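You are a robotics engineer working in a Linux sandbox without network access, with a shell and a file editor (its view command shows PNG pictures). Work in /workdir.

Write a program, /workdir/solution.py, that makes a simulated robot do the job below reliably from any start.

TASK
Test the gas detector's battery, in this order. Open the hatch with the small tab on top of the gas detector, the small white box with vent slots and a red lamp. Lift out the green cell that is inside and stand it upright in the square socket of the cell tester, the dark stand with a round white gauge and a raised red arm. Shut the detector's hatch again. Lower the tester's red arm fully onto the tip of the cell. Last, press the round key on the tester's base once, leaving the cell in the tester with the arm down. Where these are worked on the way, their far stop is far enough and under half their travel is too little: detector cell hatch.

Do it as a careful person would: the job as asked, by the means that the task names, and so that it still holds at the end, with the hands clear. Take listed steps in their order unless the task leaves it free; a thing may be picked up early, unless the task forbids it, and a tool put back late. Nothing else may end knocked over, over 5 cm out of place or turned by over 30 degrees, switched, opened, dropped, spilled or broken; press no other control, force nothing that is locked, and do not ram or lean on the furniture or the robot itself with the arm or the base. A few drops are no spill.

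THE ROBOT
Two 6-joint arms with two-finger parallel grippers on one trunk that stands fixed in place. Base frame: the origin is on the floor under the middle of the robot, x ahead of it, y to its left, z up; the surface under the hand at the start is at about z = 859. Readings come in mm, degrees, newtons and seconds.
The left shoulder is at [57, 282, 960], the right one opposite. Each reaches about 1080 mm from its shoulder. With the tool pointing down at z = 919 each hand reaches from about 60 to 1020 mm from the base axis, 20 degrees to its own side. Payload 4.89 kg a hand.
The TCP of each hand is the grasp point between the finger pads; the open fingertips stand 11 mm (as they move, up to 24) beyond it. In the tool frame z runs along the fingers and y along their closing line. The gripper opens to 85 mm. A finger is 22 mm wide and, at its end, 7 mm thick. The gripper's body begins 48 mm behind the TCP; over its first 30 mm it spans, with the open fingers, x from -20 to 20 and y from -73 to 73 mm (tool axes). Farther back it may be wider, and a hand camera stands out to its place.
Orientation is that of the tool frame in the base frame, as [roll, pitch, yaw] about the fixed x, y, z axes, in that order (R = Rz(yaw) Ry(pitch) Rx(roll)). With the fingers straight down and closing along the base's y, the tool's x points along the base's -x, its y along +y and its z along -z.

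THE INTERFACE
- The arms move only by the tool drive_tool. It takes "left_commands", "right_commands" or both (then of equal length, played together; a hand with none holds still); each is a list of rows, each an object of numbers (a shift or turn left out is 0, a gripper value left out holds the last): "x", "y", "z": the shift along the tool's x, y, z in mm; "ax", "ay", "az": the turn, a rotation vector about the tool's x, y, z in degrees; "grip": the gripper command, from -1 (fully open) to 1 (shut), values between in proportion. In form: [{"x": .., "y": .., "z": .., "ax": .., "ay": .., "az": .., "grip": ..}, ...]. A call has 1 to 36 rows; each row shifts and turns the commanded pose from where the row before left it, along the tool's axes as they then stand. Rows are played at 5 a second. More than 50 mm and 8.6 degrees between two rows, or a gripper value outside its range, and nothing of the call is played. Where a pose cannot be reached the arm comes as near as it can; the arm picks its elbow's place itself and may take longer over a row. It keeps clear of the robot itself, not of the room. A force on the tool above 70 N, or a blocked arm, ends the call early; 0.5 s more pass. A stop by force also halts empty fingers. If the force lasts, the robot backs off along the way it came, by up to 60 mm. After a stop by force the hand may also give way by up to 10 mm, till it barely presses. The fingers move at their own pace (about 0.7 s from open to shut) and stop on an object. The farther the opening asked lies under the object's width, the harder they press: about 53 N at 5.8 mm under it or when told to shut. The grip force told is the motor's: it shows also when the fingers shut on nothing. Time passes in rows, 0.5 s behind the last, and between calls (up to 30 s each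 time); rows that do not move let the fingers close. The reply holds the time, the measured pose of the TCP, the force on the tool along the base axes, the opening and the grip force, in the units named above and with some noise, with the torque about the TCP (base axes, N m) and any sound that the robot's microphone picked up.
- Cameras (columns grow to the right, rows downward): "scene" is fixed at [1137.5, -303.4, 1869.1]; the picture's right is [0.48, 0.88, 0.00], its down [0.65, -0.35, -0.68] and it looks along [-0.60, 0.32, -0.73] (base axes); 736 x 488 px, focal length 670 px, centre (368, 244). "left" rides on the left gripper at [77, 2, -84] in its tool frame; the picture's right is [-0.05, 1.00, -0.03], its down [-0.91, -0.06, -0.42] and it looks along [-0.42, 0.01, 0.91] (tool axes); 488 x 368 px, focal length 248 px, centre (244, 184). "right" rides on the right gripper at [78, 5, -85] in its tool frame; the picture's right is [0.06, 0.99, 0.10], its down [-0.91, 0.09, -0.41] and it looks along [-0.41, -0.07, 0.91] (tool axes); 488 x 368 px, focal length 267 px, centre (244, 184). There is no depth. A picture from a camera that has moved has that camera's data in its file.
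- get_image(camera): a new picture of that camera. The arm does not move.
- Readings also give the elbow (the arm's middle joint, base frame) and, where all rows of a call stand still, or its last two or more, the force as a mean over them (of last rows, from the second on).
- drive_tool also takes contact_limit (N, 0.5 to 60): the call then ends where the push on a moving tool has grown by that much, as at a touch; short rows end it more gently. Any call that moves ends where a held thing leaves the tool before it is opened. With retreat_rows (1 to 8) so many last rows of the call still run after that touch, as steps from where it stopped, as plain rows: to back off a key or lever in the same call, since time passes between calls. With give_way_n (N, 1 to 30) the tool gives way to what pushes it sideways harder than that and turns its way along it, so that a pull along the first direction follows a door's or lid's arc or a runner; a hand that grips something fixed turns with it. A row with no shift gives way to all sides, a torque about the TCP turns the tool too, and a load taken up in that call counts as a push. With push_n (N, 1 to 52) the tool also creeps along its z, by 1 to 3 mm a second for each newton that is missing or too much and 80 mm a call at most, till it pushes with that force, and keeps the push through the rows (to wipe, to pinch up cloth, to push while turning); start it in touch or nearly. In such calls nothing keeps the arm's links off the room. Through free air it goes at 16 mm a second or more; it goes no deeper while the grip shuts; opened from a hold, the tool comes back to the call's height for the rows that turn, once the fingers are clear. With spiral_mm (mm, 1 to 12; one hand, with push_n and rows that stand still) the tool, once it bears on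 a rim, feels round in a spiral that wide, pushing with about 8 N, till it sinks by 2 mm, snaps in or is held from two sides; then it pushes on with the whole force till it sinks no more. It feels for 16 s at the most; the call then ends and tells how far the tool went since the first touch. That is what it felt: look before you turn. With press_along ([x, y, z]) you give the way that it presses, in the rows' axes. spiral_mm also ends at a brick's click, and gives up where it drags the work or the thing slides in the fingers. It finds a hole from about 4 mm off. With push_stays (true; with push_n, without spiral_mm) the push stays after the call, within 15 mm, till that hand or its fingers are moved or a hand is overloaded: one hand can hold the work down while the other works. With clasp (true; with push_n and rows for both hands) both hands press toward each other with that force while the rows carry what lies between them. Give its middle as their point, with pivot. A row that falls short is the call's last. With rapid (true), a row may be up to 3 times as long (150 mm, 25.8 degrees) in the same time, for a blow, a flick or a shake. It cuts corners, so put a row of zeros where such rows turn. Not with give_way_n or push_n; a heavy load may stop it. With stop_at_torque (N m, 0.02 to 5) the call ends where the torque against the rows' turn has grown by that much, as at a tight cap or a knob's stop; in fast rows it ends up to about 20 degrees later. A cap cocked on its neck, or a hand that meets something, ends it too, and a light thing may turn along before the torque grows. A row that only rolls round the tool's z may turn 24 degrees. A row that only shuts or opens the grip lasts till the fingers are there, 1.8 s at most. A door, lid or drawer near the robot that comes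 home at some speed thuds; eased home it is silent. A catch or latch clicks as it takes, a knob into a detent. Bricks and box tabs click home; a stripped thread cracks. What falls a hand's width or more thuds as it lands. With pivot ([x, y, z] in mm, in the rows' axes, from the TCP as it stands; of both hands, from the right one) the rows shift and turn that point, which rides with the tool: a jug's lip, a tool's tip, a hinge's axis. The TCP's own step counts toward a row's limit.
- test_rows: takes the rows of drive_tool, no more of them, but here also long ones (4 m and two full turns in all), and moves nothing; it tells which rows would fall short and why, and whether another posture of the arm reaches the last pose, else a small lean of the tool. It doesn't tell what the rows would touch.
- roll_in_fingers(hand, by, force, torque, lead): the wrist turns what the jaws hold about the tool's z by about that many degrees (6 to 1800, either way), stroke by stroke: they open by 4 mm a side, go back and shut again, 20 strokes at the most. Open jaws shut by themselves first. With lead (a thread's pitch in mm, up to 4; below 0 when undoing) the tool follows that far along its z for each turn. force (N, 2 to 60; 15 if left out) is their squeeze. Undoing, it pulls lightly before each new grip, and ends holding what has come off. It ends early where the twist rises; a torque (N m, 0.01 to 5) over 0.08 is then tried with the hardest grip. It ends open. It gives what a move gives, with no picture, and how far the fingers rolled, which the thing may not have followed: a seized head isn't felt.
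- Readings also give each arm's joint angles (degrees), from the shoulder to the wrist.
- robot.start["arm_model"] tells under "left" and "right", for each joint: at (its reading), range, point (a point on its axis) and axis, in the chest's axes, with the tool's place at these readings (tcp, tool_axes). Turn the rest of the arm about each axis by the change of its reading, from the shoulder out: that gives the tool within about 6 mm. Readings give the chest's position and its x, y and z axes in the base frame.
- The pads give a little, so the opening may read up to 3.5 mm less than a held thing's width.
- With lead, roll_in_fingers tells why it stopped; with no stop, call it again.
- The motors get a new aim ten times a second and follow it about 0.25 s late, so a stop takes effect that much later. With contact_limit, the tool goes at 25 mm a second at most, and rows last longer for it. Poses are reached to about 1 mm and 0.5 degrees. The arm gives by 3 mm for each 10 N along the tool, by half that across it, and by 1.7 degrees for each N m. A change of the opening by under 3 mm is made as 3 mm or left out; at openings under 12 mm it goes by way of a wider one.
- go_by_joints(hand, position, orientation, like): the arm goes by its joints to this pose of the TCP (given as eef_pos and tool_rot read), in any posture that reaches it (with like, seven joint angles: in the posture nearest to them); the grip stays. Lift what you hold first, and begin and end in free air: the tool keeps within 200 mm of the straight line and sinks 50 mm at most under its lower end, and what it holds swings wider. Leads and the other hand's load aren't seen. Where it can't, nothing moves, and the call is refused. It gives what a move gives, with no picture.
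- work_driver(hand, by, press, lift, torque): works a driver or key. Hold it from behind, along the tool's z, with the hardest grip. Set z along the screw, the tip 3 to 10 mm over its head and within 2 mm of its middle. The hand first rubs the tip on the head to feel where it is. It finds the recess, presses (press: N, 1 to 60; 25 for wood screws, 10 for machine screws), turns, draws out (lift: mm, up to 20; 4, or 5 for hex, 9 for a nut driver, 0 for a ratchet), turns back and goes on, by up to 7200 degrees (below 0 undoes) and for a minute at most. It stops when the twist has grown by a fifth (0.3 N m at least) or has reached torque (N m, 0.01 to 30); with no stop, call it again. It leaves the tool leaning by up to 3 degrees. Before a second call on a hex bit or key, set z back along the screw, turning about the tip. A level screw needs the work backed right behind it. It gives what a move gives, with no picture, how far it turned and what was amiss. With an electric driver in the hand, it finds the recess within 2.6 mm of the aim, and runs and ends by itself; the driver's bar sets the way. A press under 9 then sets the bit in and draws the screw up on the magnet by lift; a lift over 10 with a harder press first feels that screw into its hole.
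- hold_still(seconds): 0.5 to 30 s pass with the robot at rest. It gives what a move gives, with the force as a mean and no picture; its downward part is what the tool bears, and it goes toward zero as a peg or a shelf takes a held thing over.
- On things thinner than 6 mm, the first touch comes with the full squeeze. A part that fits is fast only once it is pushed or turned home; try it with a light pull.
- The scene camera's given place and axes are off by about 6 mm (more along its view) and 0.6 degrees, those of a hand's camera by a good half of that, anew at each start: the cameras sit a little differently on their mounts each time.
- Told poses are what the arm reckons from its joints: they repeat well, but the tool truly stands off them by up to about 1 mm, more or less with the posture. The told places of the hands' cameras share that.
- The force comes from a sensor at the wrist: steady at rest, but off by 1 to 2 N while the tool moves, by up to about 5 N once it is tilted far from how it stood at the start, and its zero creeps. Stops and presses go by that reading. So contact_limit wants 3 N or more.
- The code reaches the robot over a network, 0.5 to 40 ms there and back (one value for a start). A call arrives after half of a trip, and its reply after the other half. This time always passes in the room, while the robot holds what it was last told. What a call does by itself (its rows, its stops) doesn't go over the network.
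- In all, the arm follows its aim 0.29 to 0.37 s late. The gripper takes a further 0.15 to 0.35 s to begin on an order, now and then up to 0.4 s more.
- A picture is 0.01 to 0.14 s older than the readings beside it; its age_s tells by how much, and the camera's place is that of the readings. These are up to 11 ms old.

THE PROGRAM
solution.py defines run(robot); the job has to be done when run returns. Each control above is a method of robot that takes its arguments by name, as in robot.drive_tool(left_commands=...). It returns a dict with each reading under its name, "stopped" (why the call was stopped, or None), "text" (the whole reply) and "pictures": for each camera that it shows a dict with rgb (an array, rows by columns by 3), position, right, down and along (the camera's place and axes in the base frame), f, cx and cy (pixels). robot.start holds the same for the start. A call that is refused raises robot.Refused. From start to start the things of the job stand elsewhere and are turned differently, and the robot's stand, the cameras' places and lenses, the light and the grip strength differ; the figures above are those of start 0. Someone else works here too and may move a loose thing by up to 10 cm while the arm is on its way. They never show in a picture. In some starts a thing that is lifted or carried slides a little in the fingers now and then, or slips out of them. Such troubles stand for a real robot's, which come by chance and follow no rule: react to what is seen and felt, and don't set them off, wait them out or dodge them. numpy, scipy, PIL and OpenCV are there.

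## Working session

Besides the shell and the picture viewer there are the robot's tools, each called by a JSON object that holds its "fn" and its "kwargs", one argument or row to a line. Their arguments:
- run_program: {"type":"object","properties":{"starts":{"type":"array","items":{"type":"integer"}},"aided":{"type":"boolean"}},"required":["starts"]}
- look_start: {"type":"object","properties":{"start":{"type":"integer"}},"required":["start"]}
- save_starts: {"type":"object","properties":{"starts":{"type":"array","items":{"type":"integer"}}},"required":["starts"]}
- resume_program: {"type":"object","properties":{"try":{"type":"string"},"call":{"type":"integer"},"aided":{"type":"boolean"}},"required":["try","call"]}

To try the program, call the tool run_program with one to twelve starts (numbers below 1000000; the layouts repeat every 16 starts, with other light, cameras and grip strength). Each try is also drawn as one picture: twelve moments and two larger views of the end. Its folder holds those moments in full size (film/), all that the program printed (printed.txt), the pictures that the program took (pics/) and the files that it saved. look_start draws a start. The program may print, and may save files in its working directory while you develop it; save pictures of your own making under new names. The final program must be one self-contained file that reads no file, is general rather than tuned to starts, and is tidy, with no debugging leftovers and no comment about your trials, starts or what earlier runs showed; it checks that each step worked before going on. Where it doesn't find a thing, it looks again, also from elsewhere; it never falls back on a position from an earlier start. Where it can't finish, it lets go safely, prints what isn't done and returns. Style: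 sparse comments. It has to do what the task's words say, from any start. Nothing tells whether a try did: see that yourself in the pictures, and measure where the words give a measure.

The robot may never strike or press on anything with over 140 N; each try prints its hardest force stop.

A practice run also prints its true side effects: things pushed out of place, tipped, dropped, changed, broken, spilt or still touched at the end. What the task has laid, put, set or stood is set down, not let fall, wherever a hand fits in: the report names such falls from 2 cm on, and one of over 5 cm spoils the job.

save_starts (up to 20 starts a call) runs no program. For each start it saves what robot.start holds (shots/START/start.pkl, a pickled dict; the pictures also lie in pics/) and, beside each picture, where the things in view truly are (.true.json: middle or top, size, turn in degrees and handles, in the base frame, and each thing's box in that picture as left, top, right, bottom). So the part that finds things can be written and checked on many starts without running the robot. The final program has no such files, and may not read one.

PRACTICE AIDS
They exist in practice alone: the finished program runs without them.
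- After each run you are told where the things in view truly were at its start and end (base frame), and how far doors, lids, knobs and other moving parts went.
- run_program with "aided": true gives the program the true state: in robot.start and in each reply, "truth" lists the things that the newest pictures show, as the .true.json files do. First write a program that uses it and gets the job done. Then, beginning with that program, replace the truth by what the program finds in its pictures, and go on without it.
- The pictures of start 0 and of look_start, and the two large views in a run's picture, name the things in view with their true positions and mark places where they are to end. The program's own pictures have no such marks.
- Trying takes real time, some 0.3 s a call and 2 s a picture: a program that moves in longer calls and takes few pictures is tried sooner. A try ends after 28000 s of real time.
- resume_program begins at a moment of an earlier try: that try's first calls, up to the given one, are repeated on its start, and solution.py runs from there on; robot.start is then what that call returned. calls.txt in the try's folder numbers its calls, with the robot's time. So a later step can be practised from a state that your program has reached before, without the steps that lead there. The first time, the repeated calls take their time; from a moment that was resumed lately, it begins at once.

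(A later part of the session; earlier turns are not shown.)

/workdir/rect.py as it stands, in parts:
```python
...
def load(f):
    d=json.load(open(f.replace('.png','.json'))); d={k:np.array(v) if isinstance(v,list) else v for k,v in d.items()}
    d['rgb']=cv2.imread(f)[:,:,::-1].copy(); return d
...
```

View /workdir/pics/a.png

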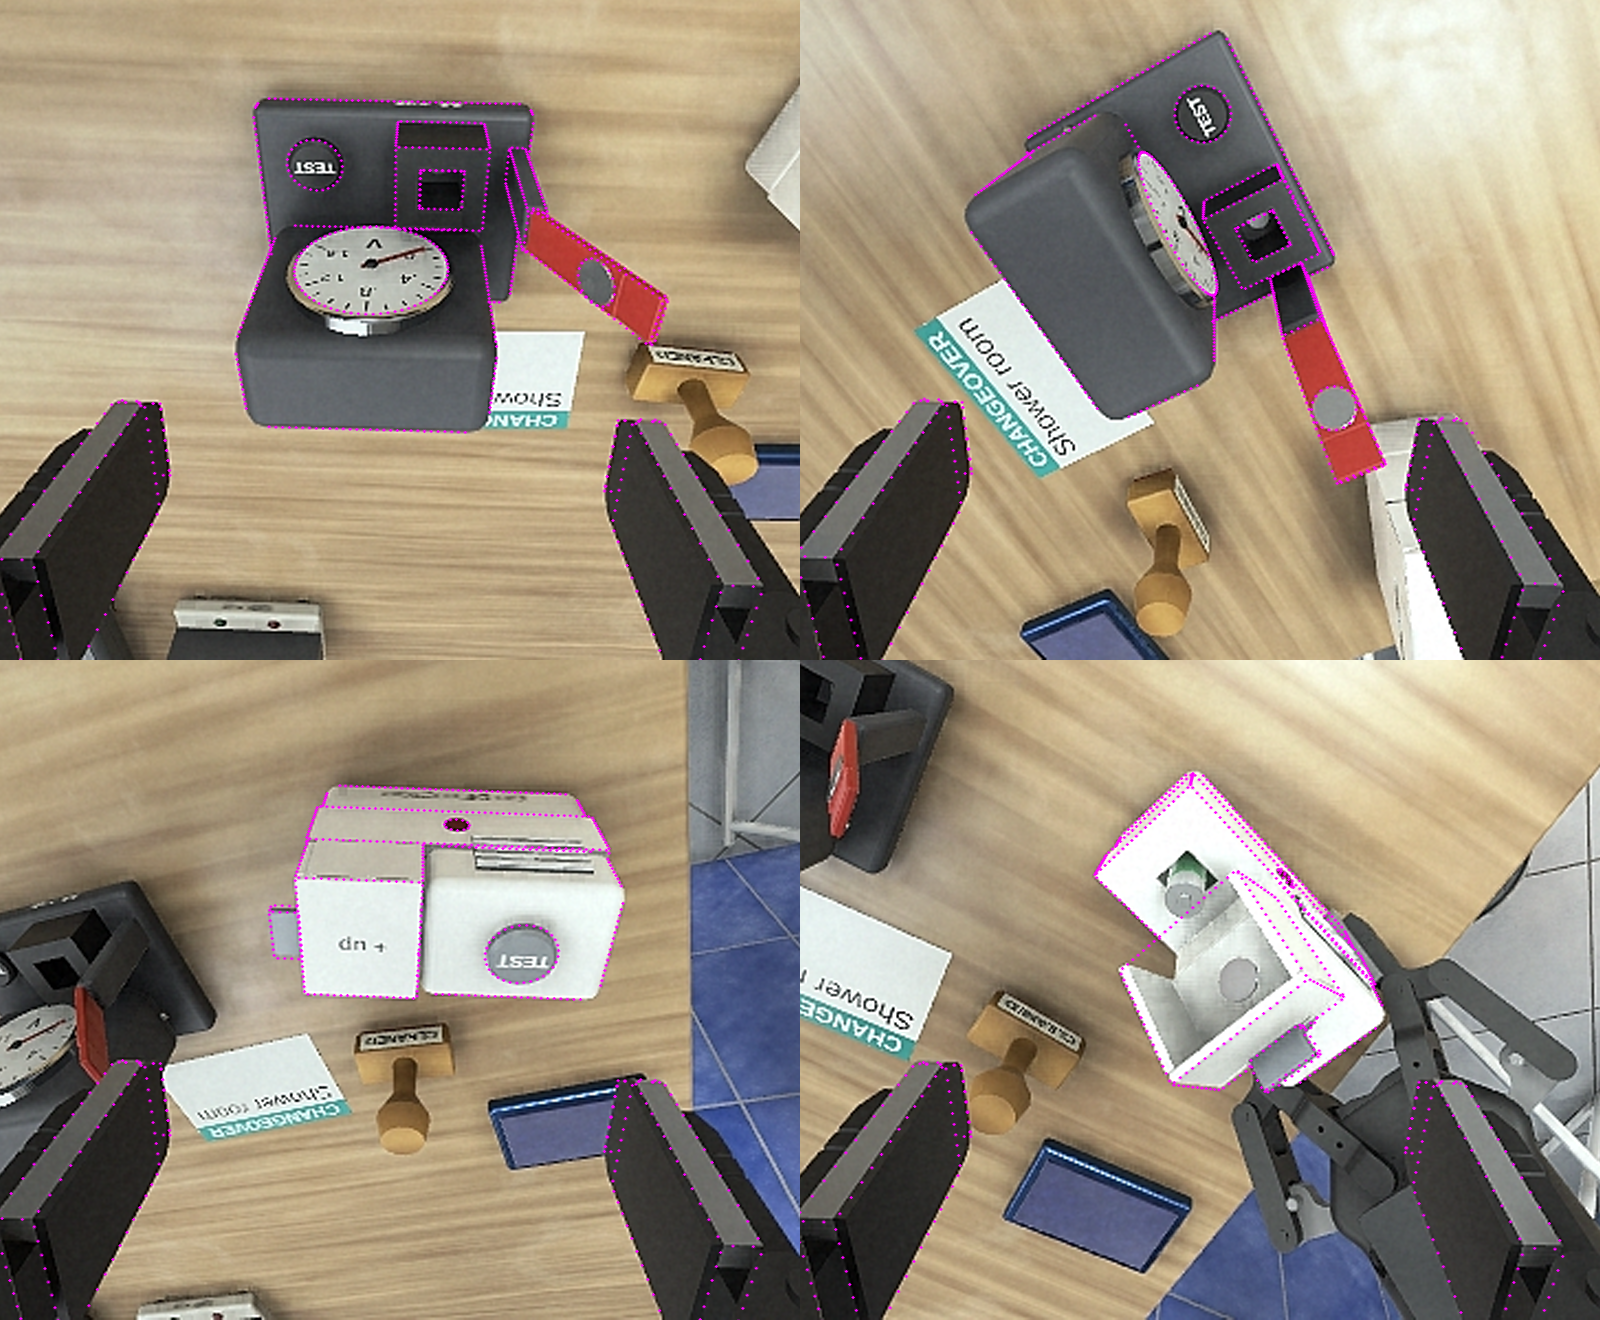

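```bash
cd /workdir && ls && ls dev src runs | head -120 && cat src/a_geom.py && cat dev/base.py
```

```text
dev
dv.py
mont.py
pics
rect.py
runs
shots
solution.py
src
start0
tt.py
dev:
G.pkl
base.py
cal.py
cal2.py
e1.py
e10.py
e11.py
e12.py
e13.py
e14.py
e2.py
e3.py
e4.py
e5.py
e6.py
e7.py
e8.py
e9.py

runs:
002_start4
003_start4
004_start4
005_start4
006_start4
007_start4
007_start9
009_start0
009_start1
009_start12
009_start13
009_start15
009_start3
009_start7
009_start8
010_start15
010_start4
011_start1
011_start15
011_start31
012_start15
013_start15
014_start15
015_start15
016_start15
017_start15
018_start0
018_start15
018_start5
018_start7
019_start13
019_start15
019_start5
019_start7
020_start101
020_start102
020_start103
020_start104
020_start106
020_start107
020_start109
020_start110
020_start111
020_start96
020_start97
020_start98

src:
a_geom.py
"""Tests the gas detector's cell: the left hand steadies the detector, the right one looks and works."""
from collections import namedtuple

import cv2
import numpy as np
from scipy.spatial.transform import Rotation

X, Y, UP = np.eye(3)


class Trouble(Exception):
    """A step could not be done."""


# ---------------------------------------------------------------- geometry

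def unit(v):
    v = np.asarray(v, float)
    return v / np.maximum(np.linalg.norm(v, axis=-1, keepdims=True), 1e-9)


def spin(vector):
    return cv2.Rodrigues(np.radians(np.asarray(vector, float)))[0]


def turn(axis, degrees):
    return spin(unit(axis) * degrees)


def lean(side, degrees):
    """Tool axes with the fingers down, the camera toward `side` and the wrist tilted that way."""
    return turn(np.cross(UP, side), degrees) @ np.column_stack([side, np.cross(side, UP), -UP])


Part = namedtuple("Part", "centre axes half bevel round")


def box(x0, x1, y0, y1, z0, z1, bevel=0.0):
    low, high = np.array([x0, y0, z0], float), np.array([x1, y1, z1], float)
    return Part((low + high) / 2, np.eye(3), np.abs(high - low) / 2, bevel, False)


def rod(centre, axis, radius, length):
    side = unit(np.cross(axis, X if abs(axis[0]) < 0.8 else Y))
    axes = np.column_stack([side, np.cross(axis, side), axis])
    return Part(np.array(centre, float), axes, np.array([radius, radius, length / 2]), 0.0, True)


def moved(parts, origin, axes, scale=1.0):
    return [Part(origin + scale * axes @ p.centre, axes @ p.axes, scale * p.half, scale * p.bevel, p.round)
            for p in parts]


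def hidden(points, eye, parts):
    """Which of the points lie behind one of the parts, seen from the eye."""
    out = np.zeros(len(points), bool)
    for part in parts:
        half = np.maximum(part.half - 0.3 * part.bevel - 0.3, 0.05)
        start = (eye - part.centre) @ part.axes
        ray = (points - eye) @ part.axes + 1e-9
        a, b = (-half - start) / ray, (half - start) / ray
        near, far = np.minimum(a, b).max(1), np.maximum(a, b).min(1)
        if part.round:
            square = (ray[:, :2] ** 2).sum(1)
            middle = -ray[:, :2] @ start[:2] / square
            reach = np.sqrt(np.maximum(middle ** 2 - (start[:2] @ start[:2] - half[0] ** 2) / square, 0))
            near, far = np.maximum(near, middle - reach), np.minimum(far, middle + reach)
        out |= (near < far) & (near < 1) & (far > 0)
    return out


def outline(part, eye, spacing):
    """Points on a part's sharp edges and silhouettes, and their directions, in its own axes."""
    eye, half, bevel = (eye - part.centre) @ part.axes, part.half, part.bevel
    points, ways = [np.zeros((0, 3))], [np.zeros((0, 3))]

    def line(middle, way, reach):
        count = max(1, round(2 * reach / spacing))
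        points.append(middle + np.outer((np.arange(count) + 0.5) / count * 2 - 1, way * reach))
        ways.append(np.tile(way, (count, 1)))

    if part.round:
        angles = np.linspace(0, 2 * np.pi, max(8, round(2 * np.pi * half[0] / spacing)), endpoint=False)
        ring = np.column_stack([np.cos(angles), np.sin(angles), 0 * angles])
        for end in (1, -1)[:1 + (half[2] > 2)]:
            points.append(ring * half[0] + end * np.sign(eye[2]) * half[2] * UP)
            ways.append(np.cross(UP, ring))
        if half[2] > 2:
            angle = np.degrees(np.arccos(min(1, half[0] / np.hypot(*eye[:2]))))
            for sign in (1, -1):
                line(turn(UP, sign * angle) @ unit(eye * [1, 1, 0]) * half[0], UP, half[2])
    else:
        for i, j, k in ((0, 1, 2), (1, 2, 0), (2, 0, 1)):
            for signs in ((1, 1), (1, -1), (-1, 1), (-1, -1)):
                middle = np.zeros(3)
                middle[[j, k]] = signs * (half[[j, k]] - bevel)
                facing = (eye - middle)[[j, k]] * signs - bevel
                if facing.max() > 0 and (bevel == 0 or facing.min() < 0):
                    middle[[j, k]] += bevel * unit(np.abs(facing[::-1])) * signs
                    line(middle, np.eye(3)[i], half[i] - bevel)
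    return np.concatenate(points), np.concatenate(ways)


def gap(points, parts):
    """The least distance from the points to the parts, below zero inside one."""
    least = np.inf
    for part in parts:
        local = np.abs((points - part.centre) @ part.axes)
        if part.round:
            local[:, 0], local[:, 1] = np.hypot(local[:, 0], local[:, 1]), 0
        over = local - part.half + part.bevel
        distance = np.linalg.norm(np.maximum(over, 0), axis=1) + np.minimum(over.max(1), 0) - part.bevel
        least = min(least, distance.min())
    return least

import pickle
import numpy as np
import cv2
from scipy.spatial.transform import Rotation as Rot

UP = np.array([0.0, 0.0, 1.0])


def unit(v):
    v = np.asarray(v, float)
    return v / np.linalg.norm(v)


def turn(axis, degrees):
    return Rot.from_rotvec(unit(axis) * np.radians(degrees)).as_matrix()


def tool_axes(z, x):
    z = unit(z)
    x = unit(np.asarray(x, float) - np.dot(x, z) * z)
    return np.column_stack([x, np.cross(z, x), z])


class Hand:
    def __init__(self, robot, side, state):
        self.robot, self.side, self.state = robot, side, state
        pic = robot.start["pictures"].get(side) or robot.get_image(camera=side)["pictures"][side]
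        self.cam_p = self.R.T @ (np.array(pic["position"]) - self.p)
        self.cam_R = self.R.T @ np.column_stack([pic["right"], pic["down"], pic["along"]])

    def read(self, k):
        return self.state[self.side + "_" + k]

    @property
    def p(self):
        return np.array(self.read("eef_pos"), float)

    @property
    def R(self):
        return Rot.from_euler("xyz", self.read("tool_rot"), degrees=True).as_matrix()

    @property
    def F(self):
        return np.array(self.read("ft_force"), float)

    def rows(self, poses, step=45, astep=8, grip=None):
        p, R, rows = self.p, self.R, []
        for q, S in poses:
            S = R if S is None else S
            rv = Rot.from_matrix(R.T @ S).as_rotvec()
            n = int(max(1, np.ceil(np.linalg.norm(q - p) / step), np.ceil(np.degrees(np.linalg.norm(rv)) / astep)))
            d = (q - p) / n
            for i in range(n):
                row = dict(zip(("x", "y", "z", "ax", "ay", "az"), map(float, np.r_[R.T @ d, np.degrees(rv) / n])))
                if grip is not None:
                    row["grip"] = grip
                rows.append(row)
                R = R @ Rot.from_rotvec(rv / n).as_matrix()
            p = np.array(q, float)
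        return rows

    def drive(self, rows, **kw):
        for i in range(0, len(rows), 36):
            r = self.robot.drive_tool(**{self.side + "_commands": rows[i:i + 36]}, **kw)
            self.state.update(r)
            if r["stopped"]:
                print("STOP", "" if "as was asked" in r["stopped"] else r["stopped"], end=" ")
                break
        return r

    def go(self, p, R=None, step=45, astep=8, grip=None, **kw):
        return self.drive(self.rows([(np.asarray(p, float), R)], step, astep, grip), **kw)

    def view_pose(self, target, R, dist):
        return np.asarray(target) - R @ (self.cam_R[:, 2] * dist + self.cam_p)

    def snap(self, cam=None):
        r = self.robot.get_image(camera=cam or self.side)
        self.state.update(r)
        return r["pictures"][cam or self.side]

    def log(self, tag):
        print(tag, self.side, "t", self.state["clock"], "p", self.p, "rot", self.read("tool_rot"), "F", self.F, "M", self.read("moment"), "w", self.read("width"), self.read("grasp_force"))


def truths(r, T):
    for t in r.get("truth") or []:
        T[t["name"]] = t
    return T
```

```bash
cd /workdir && cat dev/e14.py
```

```text
def grip_for(w):
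    return float(np.clip(1 - 2 * w / 85.0, -1, 1))

def lean(d, a):
    a = np.radians(a)
    return tool_axes(-np.sin(a) * d - np.cos(a) * UP, np.cos(a) * d - np.sin(a) * UP)

def row(h, shift, rot=np.zeros(3)):
    return dict(zip(("x", "y", "z", "ax", "ay", "az"), map(float, np.r_[h.R.T @ shift, h.R.T @ rot])))

def run(robot):
    data = []
    try:
        job(robot, data)
    finally:
        pickle.dump(data, open("data.pkl", "wb"))

def job(robot, data):
    st = dict(robot.start)
    T = truths(st, {})
    L, H = Hand(robot, "left", st), Hand(robot, "right", st)
    last = {}
    drive0 = robot.drive_tool
    def drive(**kw):
        r = drive0(**kw)
        if any("out of reach" in k for k in r): print("UNREACHED after", data[-1]["tag"] if data else "", list(kw)[0], end=" ")
        if "heard" in r: print("[%s]" % r["heard"], end=" ")
        return r
    class Rb: pass
    rb = Rb(); rb.drive_tool = drive; rb.get_image = robot.get_image; L.robot = H.robot = rb
    def snap(tag, h=H, cam=None):
        pic = h.snap(cam); truths(st, T)
        data.append(dict(tag=tag, cam=cam or h.side, pic=pic, p=h.p, R=h.R, width=h.read("width"), truth=dict(T), hands={k.side: (k.p, k.R, k.read("width")) for k in (L, H)}))
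        for n in ("gas detector", "cell tester"):
            if n in T:
                c = np.array(T[n]["centre"] + [T[n]["yaw"]])
                if n in last and np.abs(c - last[n]).max() > 3:
                    print("MOVED", tag, n, c - last[n])
                last[n] = c
    def frame(n):
        o = T[n]; A = turn(UP, o["yaw"]); O = np.array(o["centre"][:2] + [o["foot_top_z"][0]])
        return (lambda *p: O + A @ (s * np.array(p, float))), A[:, 0], A[:, 1]
    now = lambda n="detector cell hatch": T[n]["now"]
    z0 = (L.p[2] + H.p[2]) / 2
    L.go([400, 190, z0 + 30]); H.go([400, -150, z0 + 30])
    snap("survey", L); snap("survey", H); snap("survey", H, "scene")
    L.go([400, 480, z0 + 30])
    s = T["cell tester"]["size"][0] / 112
    def look(tag, target, R0, dist):
        axis = np.cross(UP, np.array([60, -420, 0]) - target)
        for extra in (0, 8, 16, 24, 32, 40):
            R = turn(axis, extra) @ R0; p = H.view_pose(target, R, dist)
            if "every row" in robot.test_rows(right_commands=H.rows([(p, R)], 400, 90))["text"]: break
        H.go(p, R, grip=-1)
        if H.read("width") < 84: H.drive([{"grip": -1}])
        snap(tag)
    def look_det(tag, views=((-45, 0), (0, 12))):
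        for az, a in views:
            W, ex, ey = frame("gas detector"); look(tag, W(15, 0, 65), lean(turn(UP, az) @ ex, a), 235)
    def look_tes(tag, views=((45, 0), (0, 10))):
        for az, a in views:
            V, tx, ty = frame("cell tester"); look(tag, V(-10, -10, 60), lean(turn(UP, az) @ -ty, a), 225)
    look_tes("tester", ((-40, -15), (0, 12), (60, 0)))
    look_det("detector", ((-90, 12), (-45, -10), (0, 12)))
    W, ex, ey = frame("gas detector")
    RH = lean(ex, 13); tab = W(55, 0, 78) + 1.5 * ex - 8 * UP + 11 * RH[:, 0] - 24 * RH[:, 2]
    H.go(tab + 70 * UP + 45 * ex, RH)
    R = lean(-ex, 5); p = W(12, 0, 91) - 20 * ex - 36 * UP
    L.go(p + 110 * UP, R); snap("prehold")
    L.go(p + 60 * UP, R, grip=grip_for(70))
    L.go(p, R, contact_limit=5)
    if np.linalg.norm(L.p - p) > 2: print("HOLD SHORT", L.p - p)
    LF0, LM0 = L.F, np.array(L.read("moment"))
    L.drive([{"grip": 1}] * 2); snap("held")
    H.go(tab + 25 * UP + 10 * ex, RH, grip=grip_for(36))
    H.go(tab, RH, contact_limit=5)
    F0, p0, q0 = H.F, H.p, L.p
    H.drive([{"grip": 1}] * 2)
    twist = top = ntop = 0
    for k in range(20):
        F, N = (F0 - H.F)[2], (L.F - LF0)[2]
        top = max(top, F); ntop = max(N, ntop)
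        if H.p[2] - p0[2] > 10 and F < max(0.5 * top, 4): break
        d = np.clip((min(61, 1.15 * F + 4) - N) / 2.8, -12, 3)
        t = 0.085 * (F + 3) - twist
        r = drive(left_commands=[row(L, -d * UP, t * ey)], right_commands=[row(H, 2 * UP)]); st.update(r)
        twist += t
        if r["stopped"]: print(r["stopped"][:90], F, N); twist = 0
    print("catch", round(top), "N", round(ntop), "grip", H.read("grasp_force"), L.read("grasp_force"), "sunk", (L.p - q0)[2].round(1), end=" ")
    for k in range(2):
        st.update(drive(left_commands=[row(L, (L.F - LF0) * [0.12, 0.12, 0.28], -twist * ey)], right_commands=[row(H, (H.F - F0) * [0.12, 0.12, 0.28])])); twist = 0
    print(round(H.p[2] - p0[2]), (H.F - F0).round(), (L.F - LF0).round(), end=" ")
    H.drive([{"grip": grip_for(36)}] * 2); H.go(H.p + 14 * ex + 14 * UP)
    H.go(tab + 70 * UP + 45 * ex, RH, grip=-1); snap("unlatched"); print(now(), end=" ")
    L.drive([{"grip": grip_for(70)}] * 2)
    R = lean(-ex, 45); p = W(-42, 0, 45)
    L.go(L.p + 20 * UP - 25 * ex); L.go(p - 20 * R[:, 2], R); L.go(p, R, contact_limit=5)
    if np.linalg.norm(L.p - p) > 2: print("HOLD SHORT", L.p - p)
    L.drive([{"grip": 1}] * 2); look_det("rehold")
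    def swing(goal):
        W, ex, ey = frame("gas detector"); piv = W(12, 0, 84)
        th = now(); ln = lambda t: 12 + 0.22 * t
        at = lambda t, x, z: piv + turn(-ey, t) @ (W(x, 0, z) - piv)
        R = lean(ex, ln(th)); rel = th + ln(th); sg = 1 if th + goal < 124 else -1
        p = at(th, 57, 80 - 4 * np.tan(np.radians(np.clip(90 - 45 * sg - rel, -45, 45)))) + sg * 11 * R[:, 0] - 24 * R[:, 2]
        H.go(p - 45 * R[:, 2], R, grip=grip_for(36))
        H.go(p + 20 * unit(turn(-ey, th) @ ex - R[:, 2]), R)
        H.go(p, R, contact_limit=5); F0 = H.F
        H.drive([{"grip": 1}] * 2)
        off = R.T @ (p - at(th, 61, 80))
        H.drive(H.rows([(at(t, 61, 80) + lean(ex, ln(t)) @ off, lean(ex, ln(t))) for t in np.linspace(th, goal, 12)[1:]])); print("F%d" % np.linalg.norm(H.F - F0), end=" ")
        H.drive([{"grip": grip_for(36)}] * 2); H.go(H.p + 20 * unit(turn(-ey, goal) @ ex - H.R[:, 2])); H.go(H.p + 20 * UP)
        look_det("swung"); print(now(), end=" ")
    swing(64); swing(134)
    W, ex, ey = frame("gas detector")
    R = lean(ex, 22)
    p = W(32, 0, 80) - 9 * UP - 18 * R[:, 2]
    H.go(p - 85 * R[:, 2], R, grip=grip_for(26))
    H.go(p - 30 * R[:, 2], R); snap("precell")
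    H.go(p, R, contact_limit=5)
    H.drive([{"grip": 1}] * 2); snap("gripcell"); print(now(), now("tester contact arm"))
    def rel():
        c = T["rechargeable cell"]; return "%s %s " % ((H.R.T @ (c["centre"] - H.p)).round().astype(int), c["tilt"])
    H.go(p + 34 * UP, R, step=6)
    H.go(p + 90 * UP + 30 * ex, R, step=20); snap("lifted"); print(rel(), end="")
    V, tx, ty = frame("cell tester")
    R = lean(-ty, 22)
    p = np.array(T["tester bay"]["top"]) + (50 * s - 9) * UP - 18 * R[:, 2] - 2 * ty
    H.go(p + 110 * UP, R); snap("overbay")
    H.go(p + 35 * UP, R); snap("prebay"); print(rel(), end="")
    H.go(p - 3 * UP, R, contact_limit=4)
    if H.p[2] - p[2] > 10:
        r = H.drive([{}] * 3, push_n=6, spiral_mm=6, press_along=list(H.R.T @ -UP))
    snap("inbay"); print((H.p - p).round(), end="")
    H.drive([{"grip": grip_for(26)}] * 2)
    H.go(p + 110 * UP, R); look_tes("placed")
    look_det("empty")
    swing(60); swing(5)
    R = lean(ex, 12); p = W(60, 0, 84) - 11 * R[:, 0] - 24 * R[:, 2]
    H.go(p + 50 * UP, R, grip=1); H.go(p + 8 * UP, R); H.go(p - 3 * UP, R, contact_limit=4); print("close", end=" ")
    for k in range(20):
        r = H.drive([row(H, -2 * UP)])
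        if "heard" in r or H.F[2] > 62: break
    print(round(H.F[2]), end=" ")
    H.drive([row(H, 30 * UP)] * 2); look_det("shut"); print(now())
    L.drive([{"grip": -1}] * 2); L.go(L.p - 70 * L.R[:, 2]); L.go(L.p + 100 * UP); snap("released")
    look_tes("prearm", ((0, 10),))
    V, tx, ty = frame("cell tester")
    R = lean(-ty, 15)
    def armp(a, r=48):
        a = np.radians(a)
        d = np.cos(a) * tx + np.sin(a) * UP; n = -np.sin(a) * tx + np.cos(a) * UP
        return V(-50, -26, 66.4) + r * s * d + 2 * n - 7 * tx - 24 * R[:, 2]
    H.go(armp(135) + 50 * UP, R, grip=1); H.drive([{"grip": 1}])
    H.go(armp(135), R, contact_limit=5)
    H.drive(H.rows([(armp(t), R) for t in np.linspace(135, 8, 20)[1:]])); print("arm", end=" ")
    for k in range(16):
        r = H.drive([row(H, -2 * UP)])
        if "heard" in r or H.F[2] > 58: break
    print(round(H.F[2]), end=" ")
    H.drive([row(H, 35 * UP)] * 2); look_tes("armdown"); print(now("tester contact arm"), "key", end=" ")
    V, tx, ty = frame("cell tester")
    R = lean(unit(tx - ty), 28)
    p = V(31, -26, 20.5) - 9 * R[:, 0] - 24 * R[:, 2]
    H.go(p + 110 * UP, R, grip=1); H.drive([{"grip": 1}]); H.go(p + 10 * UP, R); snap("prekey")
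    H.go(p + 2 * UP, R)
    for k in range(16):
        r = H.drive([row(H, -1.5 * UP)])
        if "heard" in r or H.F[2] > 58: break
    print(round(H.F[2]), end=" ")
    H.drive([row(H, -2 * UP)]); snap("key")
    print(T["cell test key"]["now"])
    H.go(p + 120 * UP, R); snap("end")
```

```bash
cd /workdir && cat dev/cal.py && cat dev/cal2.py && cat dv.py mont.py tt.py
```

```text
import sys,pickle,glob
sys.path.insert(0,'/workdir')
exec(open('/workdir/src/a_geom.py').read())
from rect import sheet
G=dict(
 base=['b',-56,56,-47.5,47.5,0,14,4], house=['b',-31,51,3,45,14,95,8], block=['b',-35.5,-2.5,-42.5,-9.5,14,38,0], hole=['b',-27.5,-10.5,-34.5,-17.5,37.9,38.1,0],
 key=['r',31,-26,17.5,10,6,UP], gauge=['r',10,-5,58,28,2,Y], post=['b',-54,-46,-33,-19,14,68,0],
 arm=['b',-50,6,-33,-19,64.4,68.4,0], disc=['r',-19,-26,64,6,1,UP],
 dbase=['b',-55,55,-25,25,0,26,4], dmid=['b',-55,55,-25,25,26,56,0], dtop=['b',-55,11.5,-25,25,56,84,4], dkey=['r',-22,0,88.5,11,5,UP], lamp=['r',0,-26,38,4,1,Y],
 hatch=['b',12.5,55,-25,25,56.5,84,0], tab=['b',55,65,-10,10,78,82,0],
 pad=['b',-11,11,0,6.5,-37.5,-3,0], tip=['b',-8,8,0,6.5,-3,0,0])
def mk(g): return box(*g[1:]) if g[0]=='b' else rod(g[1:4],g[6],g[4],g[5])
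def hinge(parts,piv,a):
    Q=turn(-Y,a); piv=np.array(piv,float); return moved(parts,piv-Q@piv,Q)
def pose(t): return np.array(t['centre'][:2]+[t['foot_top_z'][0],t['yaw']])
def tester(G,p,s,a): return moved([mk(G[k]) for k in ('base','house','block','hole','key','gauge','post')]+hinge([mk(G['arm']),mk(G['disc'])],(-50,-26,66.4),a),p[:3],turn(UP,p[3]),s)
def detector(G,p,s,a): return moved([mk(G[k]) for k in ('dbase','dmid','dtop','dkey','lamp')]+hinge([mk(G['hatch']),mk(G['tab'])],(12,0,84),a),p[:3],turn(UP,p[3]),s)
def pads(G,w):
    h=w/2; tip=-33+np.sqrt(57.5**2-(h-5.6)**2); out=[]
    for sg in (1,-1):
        for k in ('pad','tip'):
            g=G[k]; out.append(box(g[1],g[2],sg*(h+g[3]),sg*(h+g[4]),tip+g[5],tip+g[6]))
    return out
def cam(d,c=np.zeros(6)):
    p=d['pic']; R=d['R']
    return np.array(p['position'])+R@c[:3], spin(R@c[3:6])@np.column_stack([p['right'],p['down'],p['along']])
def proj(d,eye,A,P,c=None):
    q=(P-eye)@A; p=d['pic']; u=q[:,:2]/q[:,2:]
    if c is not None and len(c)>6: u=u*(1+c[6]/100+c[7]/100*(u**2).sum(1,keepdims=True))
    return u*p['f']+[p['cx']-.5,p['cy']-.5]
def draw(d,parts,c=np.zeros(6),k=3,crop=None):
    eye,A=cam(d,c); im=cv2.resize(d['pic']['rgb'],None,fx=k,fy=k,interpolation=cv2.INTER_CUBIC); U=[]
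    for p in parts:
        P,_=outline(p,eye,2.5); P=p.centre+P@p.axes.T; P=P[~hidden(P,eye,parts)]
        for u in (proj(d,eye,A,P,c)+.5)*k-.5: cv2.circle(im,tuple((u*8).astype(int)),7,(255,0,255),-1,cv2.LINE_AA,3); U.append(u)
    if crop:
        m=((np.min(U,0)+np.max(U,0))/2).astype(int); a=np.maximum(m-crop//2,0); im=im[a[1]:a[1]+crop,a[0]:a[0]+crop]
    return im
if __name__=='__main__':
    D=pickle.load(open('runs/020_start102/data.pkl','rb')); ims=[]
    for i in (3,4,5,6,7,16):
        d=D[i]; T=d['truth']; s=T['cell tester']['size'][0]/112
        ims.append(draw(d,tester(G,pose(T['cell tester']),s,T['tester contact arm']['now']) if i<6 else detector(G,pose(T['gas detector']),s,T['detector cell hatch']['now']),k=2.5,crop=540))
    sheet(ims,3,'pics/a.png')
exec(open('/workdir/dev/cal.py').read().split("if __name__")[0])
import copy,os
G['house']=['b',-39,50,5,46,14,95,8]; G['gauge']=['r',5,-3,58,29,2,Y]; G['lamp']=['r',0,-26,41,4,1,Y]
if os.path.exists('dev/G.pkl'): G,LOC=pickle.load(open('dev/G.pkl','rb'))
else: LOC={}
exec(sys.argv[2] if len(sys.argv)>2 else '')
keys=[(k,i) for k,g in G.items() for i in range(1,7 if g[0]=='b' else 6)]+[(k,7) for k,g in G.items() if g[0]=='b' and g[7]>0]
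g0=np.array([G[k][i] for k,i in keys],float)
def toG(g):
    H={k:list(v) for k,v in G.items()}
    for (k,i),v in zip(keys,g): H[k][i]=v
    return H
def search(im,U,N,r):
    t=np.arange(-r-1,r+1.1,.5); T=N[:,::-1]*[1,-1]; pr=0
    for o in (-1.5,0,1.5):
        m=(U[:,None]+o*T[:,None]+t[None,:,None]*N[:,None]).astype(np.float32); pr=pr+cv2.remap(im,m,None,cv2.INTER_CUBIC,borderMode=cv2.BORDER_REPLICATE)/3
    g=np.linalg.norm(pr[:,2:]-pr[:,:-2],axis=2); t=t[2:-2]
    a,b,c=g[:,:-2],g[:,1:-1],g[:,2:]
    sc=np.where((b>=a)&(b>c),b/(b+25)*np.exp(-.5*(t/(.7*r))**2),0); i=sc.argmax(1); k=np.arange(len(U))
    a,b,c=a[k,i],b[k,i],c[k,i]
    return t[i]+np.clip(.25*(a-c)/np.minimum(a-2*b+c,-1e-6),-.3,.3), b*b/(b*b+15**2)*(sc.max(1)>0)
runs=[]
for f in sorted(glob.glob('runs/020_*/data.pkl')):
    D=pickle.load(open(f,'rb')); T=D[8]['truth']
    s=(T['cell tester']['size'][0]+T['cell tester']['size'][1]+T['gas detector']['size'][0]+T['gas detector']['size'][2])/(112+95+110+84)
    p1,p2=pose(T['cell tester']),pose(T['gas detector']); z=(T['cell tester']['centre'][2]-47.5*s+T['gas detector']['centre'][2]-42*s+p1[2])/3
    p3=pose(D[16]['truth']['gas detector']); p4=pose(D[36]['truth']['cell tester'])
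    x=np.r_[np.zeros(8),s*100,z,p1[[0,1,3]],p2[[0,1,3]],p3[[0,1,3]],p4[[0,1,3]]]
    V=[D[i] for i in (3,4,5,6,7,8,16,17,36,37)]
    for d in V: d['im']=cv2.GaussianBlur(d['pic']['rgb'].astype(np.float32),(0,0),.6)
    runs.append(dict(name=f,V=V,x0=x,x=LOC.get(f,x).copy()))
sig=np.r_[4,4,4,.5,.5,.5,1e-3,1e-3,.15,.2,[.3]*12]
if 'LENS' in os.environ: sig[6:8]=2
def scene(H,x,d):
    T=d['truth']; s=x[8]/100; P=lambda i:np.array([x[i],x[i+1],x[9],x[i+2]])
    if d['tag'] in('tester','armdown'): parts=tester(H,P(10 if d['tag']=='tester' else 19),s,T['tester contact arm']['now'])
    else: parts=detector(H,P(13 if d['tag']=='detector' else 16),s,T['detector cell hatch']['now'])
    return parts+moved(pads(H,d['width']),d['p'],d['R'])
g=g0.copy()
for r in eval(sys.argv[1]):
    n=len(g); S=np.zeros((n,n)); b=np.zeros(n); back=[]; Hs=[toG(g)]+[toG(g+e*.01) for e in np.eye(n)]; rs=[]
    for run in runs:
        x=run['x']; Js=[];Rs=[]
        for d in run['V']:
            eye,A=cam(d,x); parts=scene(Hs[0],x,d); loc=[];Ps=[];Ws=[]
            blind=moved([box(-14,14,sg*50,sg*75,-80,-28) for sg in(1,-1)]+[box(-20,20,sg*20,sg*75,-80,-33) for sg in(1,-1)],d['p'],d['R'])
            for p in parts:
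                P,W=outline(p,eye,3); Q=p.centre+P@p.axes.T; u=proj(d,eye,A,Q,x); ok=~hidden(Q,eye,parts+blind)&(u>3).all(1)&(u<[484,364]).all(1)
                P=P[ok]; core=np.clip(P,-(p.half-p.bevel),p.half-p.bevel)
                loc.append((core/(p.half-p.bevel),(P-core)/max(p.bevel,1e-9))); Ps.append(Q[ok]); Ws.append(W[ok]@p.axes.T)
            def pix(H,x):
                e,B=cam(d,x); return proj(d,e,B,np.concatenate([p.centre+(u*(p.half-p.bevel)+v*p.bevel)@p.axes.T for p,(u,v) in zip(scene(H,x,d),loc)]),x)
            U=pix(Hs[0],x); Tn=proj(d,eye,A,np.concatenate(Ps)+np.concatenate(Ws),x)-U; N=unit(Tn)[:,::-1]*[1,-1]
            off,w=search(d['im'],U,N,r); w=np.sqrt(w/(1+(off/(r/3.5))**2)*np.minimum(np.linalg.norm(Tn,axis=1),1)); rs.append(off[w>.3])
            if r>3: w[-sum(len(q) for q in Ps[-4:]):]=0
            J=[((pix(H,x)-U)*N).sum(1)*100 for H in Hs[1:]]+[((pix(Hs[0],x+e*.01)-U)*N).sum(1)*100 for e in np.eye(len(x))]
            Js.append(np.array(J).T*w[:,None]); Rs.append(off*w)
        J=np.concatenate(Js)/2;R=np.concatenate(Rs)/2; M=J.T@J; v=J.T@R
        M[n:,n:]+=np.diag(sig**-2.); v[n:]+=(run['x0']-x)/sig**2
        K=np.linalg.inv(M[n:,n:]); S+=M[:n,:n]-M[:n,n:]@K@M[n:,:n]; b+=v[:n]-M[:n,n:]@K@v[n:]; back.append((K,M[n:,:n],v[n:]))
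    dg=np.linalg.solve(S+np.diag([1e8 if k in FIX or (k,i) in FIX else 3 for k,i in keys]),b); g+=dg
    for run,(K,M,v) in zip(runs,back): run['x']+=K@(v-M@dg)
    print(r,np.median(np.abs(np.concatenate(rs))).round(3),np.abs(dg).max().round(2),flush=True)
G=toG(g); pickle.dump((G,{r['name']:r['x'] for r in runs}),open('dev/G.pkl','wb'))
for k,v in G.items(): print(k,[round(float(a),1) for a in v[1:] if np.ndim(a)==0])
np.set_printoptions(precision=1,suppress=True,linewidth=200)
for r in runs: print(r['x']-r['x0'])
run=runs[1]; sheet([draw(d,scene(G,run['x'],d),run['x'],k=2.2)[150:,130:930] for d in [run['V'][i] for i in (1,2,3,6)]],2,'pics/a.png')
import pickle,sys,cv2
from rect import sheet
out,cols,sc=sys.argv[1],int(sys.argv[2]),float(sys.argv[3]); ims=[]
for a in sys.argv[4:]:
    r,idx=a.split(':'); D=pickle.load(open(f'runs/{r}/data.pkl','rb'))
    for i in idx.split(','):
        d=D[int(i)] if i.lstrip('-').isdigit() else [x for x in D if x['tag']==i][0]
        im=cv2.resize(d['pic']['rgb'],None,fx=sc,fy=sc,interpolation=cv2.INTER_CUBIC); cv2.putText(im,f"{r} {i} {d['tag']}",(3,12),0,.45,(255,0,255)); ims.append(im)
sheet(ims,cols,out)
import sys
from PIL import Image, ImageDraw
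# usage: mont.py out cols scale crop(l,t,r,b or -) files
out,cols,sc,crop=sys.argv[1],int(sys.argv[2]),float(sys.argv[3]),sys.argv[4]
ims=[]
for f in sys.argv[5:]:
    im=Image.open(f).convert('RGB')
    if crop!='-': im=im.crop(tuple(map(int,crop.split(','))))
    im=im.resize((int(im.width*sc),int(im.height*sc)),Image.BICUBIC)
    ImageDraw.Draw(im).text((3,3),f[-34:],fill=(255,255,0))
    ims.append(im)
w,h=max(i.width for i in ims),max(i.height for i in ims)
W=Image.new('RGB',(w*cols,h*((len(ims)+cols-1)//cols)))
for i,im in enumerate(ims): W.paste(im,((i%cols)*w,(i//cols)*h))
W.save(out)
import json,glob,pickle,sys
def truth(s):
    T={}
    for f in glob.glob(f'shots/{s}/pics/*.true.json'):
        for t in json.load(open(f))['things']: T[t['name']]=t
    return T
if __name__=='__main__':
  for n in ['gas detector','detector cell hatch','detector test key','cell tester','tester bay','tester contact arm','cell test key','cleaned stamp']:
    print(n)
    for s in range(16):
        t=truth(s).get(n)
        print('  ',s,t and ' '.join(f'{k}={v}' for k,v in t.items() if k not in('name','box','moves','tilt','shut_open')).replace('.0,',',').replace('.0]',']'))
  print(set(k for s in range(16) for k in truth(s)))
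  for s in range(16):
    d=pickle.load(open(f'shots/{s}/start.pkl','rb'))
    print(s,d['left_eef_pos'],d['left_tool_rot'],d['right_eef_pos'],d['right_tool_rot'],d['pictures']['scene']['position'],[p['f'] for p in d['pictures'].values()])
```

```bash
cd /workdir && cat rect.py | head -30 && python dv.py pics/a.png 3 0.95 020_start96:0,1,2 020_start103:0,1,2 020_start111:0,1,2 && python dv.py pics/b.png 3 1.2 020_start103:3,4,5,6,7,8 && python - <<'E'
import pickle
D=pickle.load(open('runs/020_start103/data.pkl','rb'))
for k,v in D[8]['truth'].items(): print(v)
print({k:(v if k!='rgb' else v.shape) for k,v in D[8]['pic'].items()})
E
```

```text
import json,numpy as np,cv2
def load(f):
    d=json.load(open(f.replace('.png','.json'))); d={k:np.array(v) if isinstance(v,list) else v for k,v in d.items()}
    d['rgb']=cv2.imread(f)[:,:,::-1].copy(); return d
def proj(c,P):
    q=P-c['position']; z=q@c['along']
    return np.stack([c['cx']+c['f']*(q@c['right'])/z-.5,c['cy']+c['f']*(q@c['down'])/z-.5],-1)
def world(pose,P):
    x,y,z,yaw,s=pose; a=np.radians(yaw)
    R=np.array([[np.cos(a),-np.sin(a),0],[np.sin(a),np.cos(a),0],[0,0,1]])
    return s*np.asarray(P,float)@R.T+[x,y,z]
def rect(c,pose,ax,val,ur,vr,k=5,gain=1):
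    u=np.arange(ur[0],ur[1],1/k); v=np.arange(vr[1],vr[0],-1/k)
    U,V=np.meshgrid(u,v); W=np.full_like(U,val)
    P=np.stack({'z':(U,V,W),'y':(U,W,V),'x':(W,U,V)}[ax],-1)
    m=proj(c,world(pose,P)).astype(np.float32)
    im=np.clip(cv2.remap(c['rgb'],m[...,0],m[...,1],cv2.INTER_CUBIC)*float(gain),0,255).astype(np.uint8)
    o=im.copy()
    for a in range(int(np.ceil(ur[0]/10))*10,ur[1],10):
        X=int((a-ur[0])*k); cv2.line(o,(X,0),(X,im.shape[0]),(0,0,255),1); cv2.putText(im,str(a),(X+1,10),0,.35,(255,0,255))
    for a in range(int(np.ceil(vr[0]/10))*10,vr[1],10):
        Y=int((vr[1]-a)*k); cv2.line(o,(0,Y),(im.shape[1],Y),(0,0,255),1); cv2.putText(im,str(a),(1,Y-1),0,.35,(255,0,255))
    im=cv2.addWeighted(im,.75,o,.25,0); cv2.putText(im,f'{ax}={val}',(30,30),0,.6,(255,0,0),2)
    return im
def sheet(ims,cols,out):
    h=max(i.shape[0] for i in ims); w=max(i.shape[1] for i in ims)
    W=np.zeros((h*((len(ims)+cols-1)//cols),w*cols,3),np.uint8)
    for i,im in enumerate(ims): W[(i//cols)*h:(i//cols)*h+im.shape[0],(i%cols)*w:(i%cols)*w+im.shape[1]]=im
    cv2.imwrite(out,W[:,:,::-1])
{'name': 'detector cell hatch', 'centre': [779.0, 101.0, 1051.0], 'handles': [[776.0, 78.0, 1057.0]], 'moves': 'turns', 'axis': [-0.99, 0.12, 0.0], 'pivot': [782.0, 129.0, 1061.0], 'now': -0.0, 'shut_open': [0.0, 130.0]}
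{'name': 'tester bay', 'top': [756.0, -61.0, 988.0], 'size': [18.0, 18.0], 'yaw': -100.0}
{'name': 'tester contact arm', 'centre': [764.0, -17.0, 1065.0], 'handles': [[766.0, -4.0, 1086.0]], 'moves': 'turns', 'axis': [-0.99, 0.17, 0.0], 'pivot': [761.0, -29.0, 1043.0], 'now': 120.0, 'shut_open': [0.0, 120.0]}
{'name': 'cell test key', 'centre': [747.0, -113.0, 992.0], 'handles': [[747.0, -113.0, 995.0]], 'moves': 'slides', 'axis': [0.0, 0.0, -1.0], 'now': -0.0, 'shut_open': [0.0, 3.0]}
{'name': 'cell tester', 'centre': [779.0, -85.0, 1023.0], 'size': [117.0, 99.0, 99.0], 'yaw': -100.0, 'tilt': 0, 'foot_top_z': [973.0, 1072.0]}
{'name': 'changeover card', 'centre': [904.0, -35.0, 974.0], 'size': [109.0, 77.0, 1.0], 'yaw': -91.0, 'tilt': 0, 'foot_top_z': [973.0, 974.0]}
{'name': 'cleaned stamp', 'centre': [890.0, 75.0, 1009.0], 'size': [56.0, 29.0, 71.0], 'yaw': -99.0, 'tilt': 0, 'foot_top_z': [973.0, 1044.0]}
{'name': 'detector test key', 'centre': [786.0, 164.0, 1065.0], 'handles': [[786.0, 164.0, 1068.0]], 'moves': 'slides', 'axis': [0.0, 0.0, -1.0], 'now': -0.0, 'shut_open': [0.0, 3.0]}
{'name': 'gas detector', 'centre': [783.0, 141.0, 1017.0], 'size': [115.0, 52.0, 88.0], 'yaw': -97.0, 'tilt': 0, 'foot_top_z': [973.0, 1061.0]}
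{'name': 'shampoo drawer', 'centre': [802.0, -13.0, 802.0], 'handles': [[568.0, 3.0, 870.0]], 'moves': 'slides', 'axis': [-1.0, 0.07, 0.0], 'now': 0.0, 'shut_open': [0.0, 399.0]}
{'name': 'ink pad', 'centre': [994.0, 157.0, 979.0], 'size': [89.0, 60.0, 11.0], 'yaw': -92.0, 'tilt': 0, 'foot_top_z': [973.0, 985.0]}
{'name': 'door key card', 'centre': [844.0, -444.0, 974.0], 'size': [89.0, 56.0, 1.0], 'yaw': -96.0, 'tilt': 0, 'foot_top_z': [973.0, 974.0]}
{'position': array([ 733.4,  -23.9, 1216.5]), 'right': array([-0.979 ,  0.1152, -0.1678]), 'down': array([-0.0202,  0.7654,  0.6433]), 'along': array([ 0.2025,  0.6333, -0.747 ]), 'f': 277.3, 'cx': 244.0, 'cy': 184.0, 'age_s': 0.025, 'rgb': (368, 488, 3)}
```

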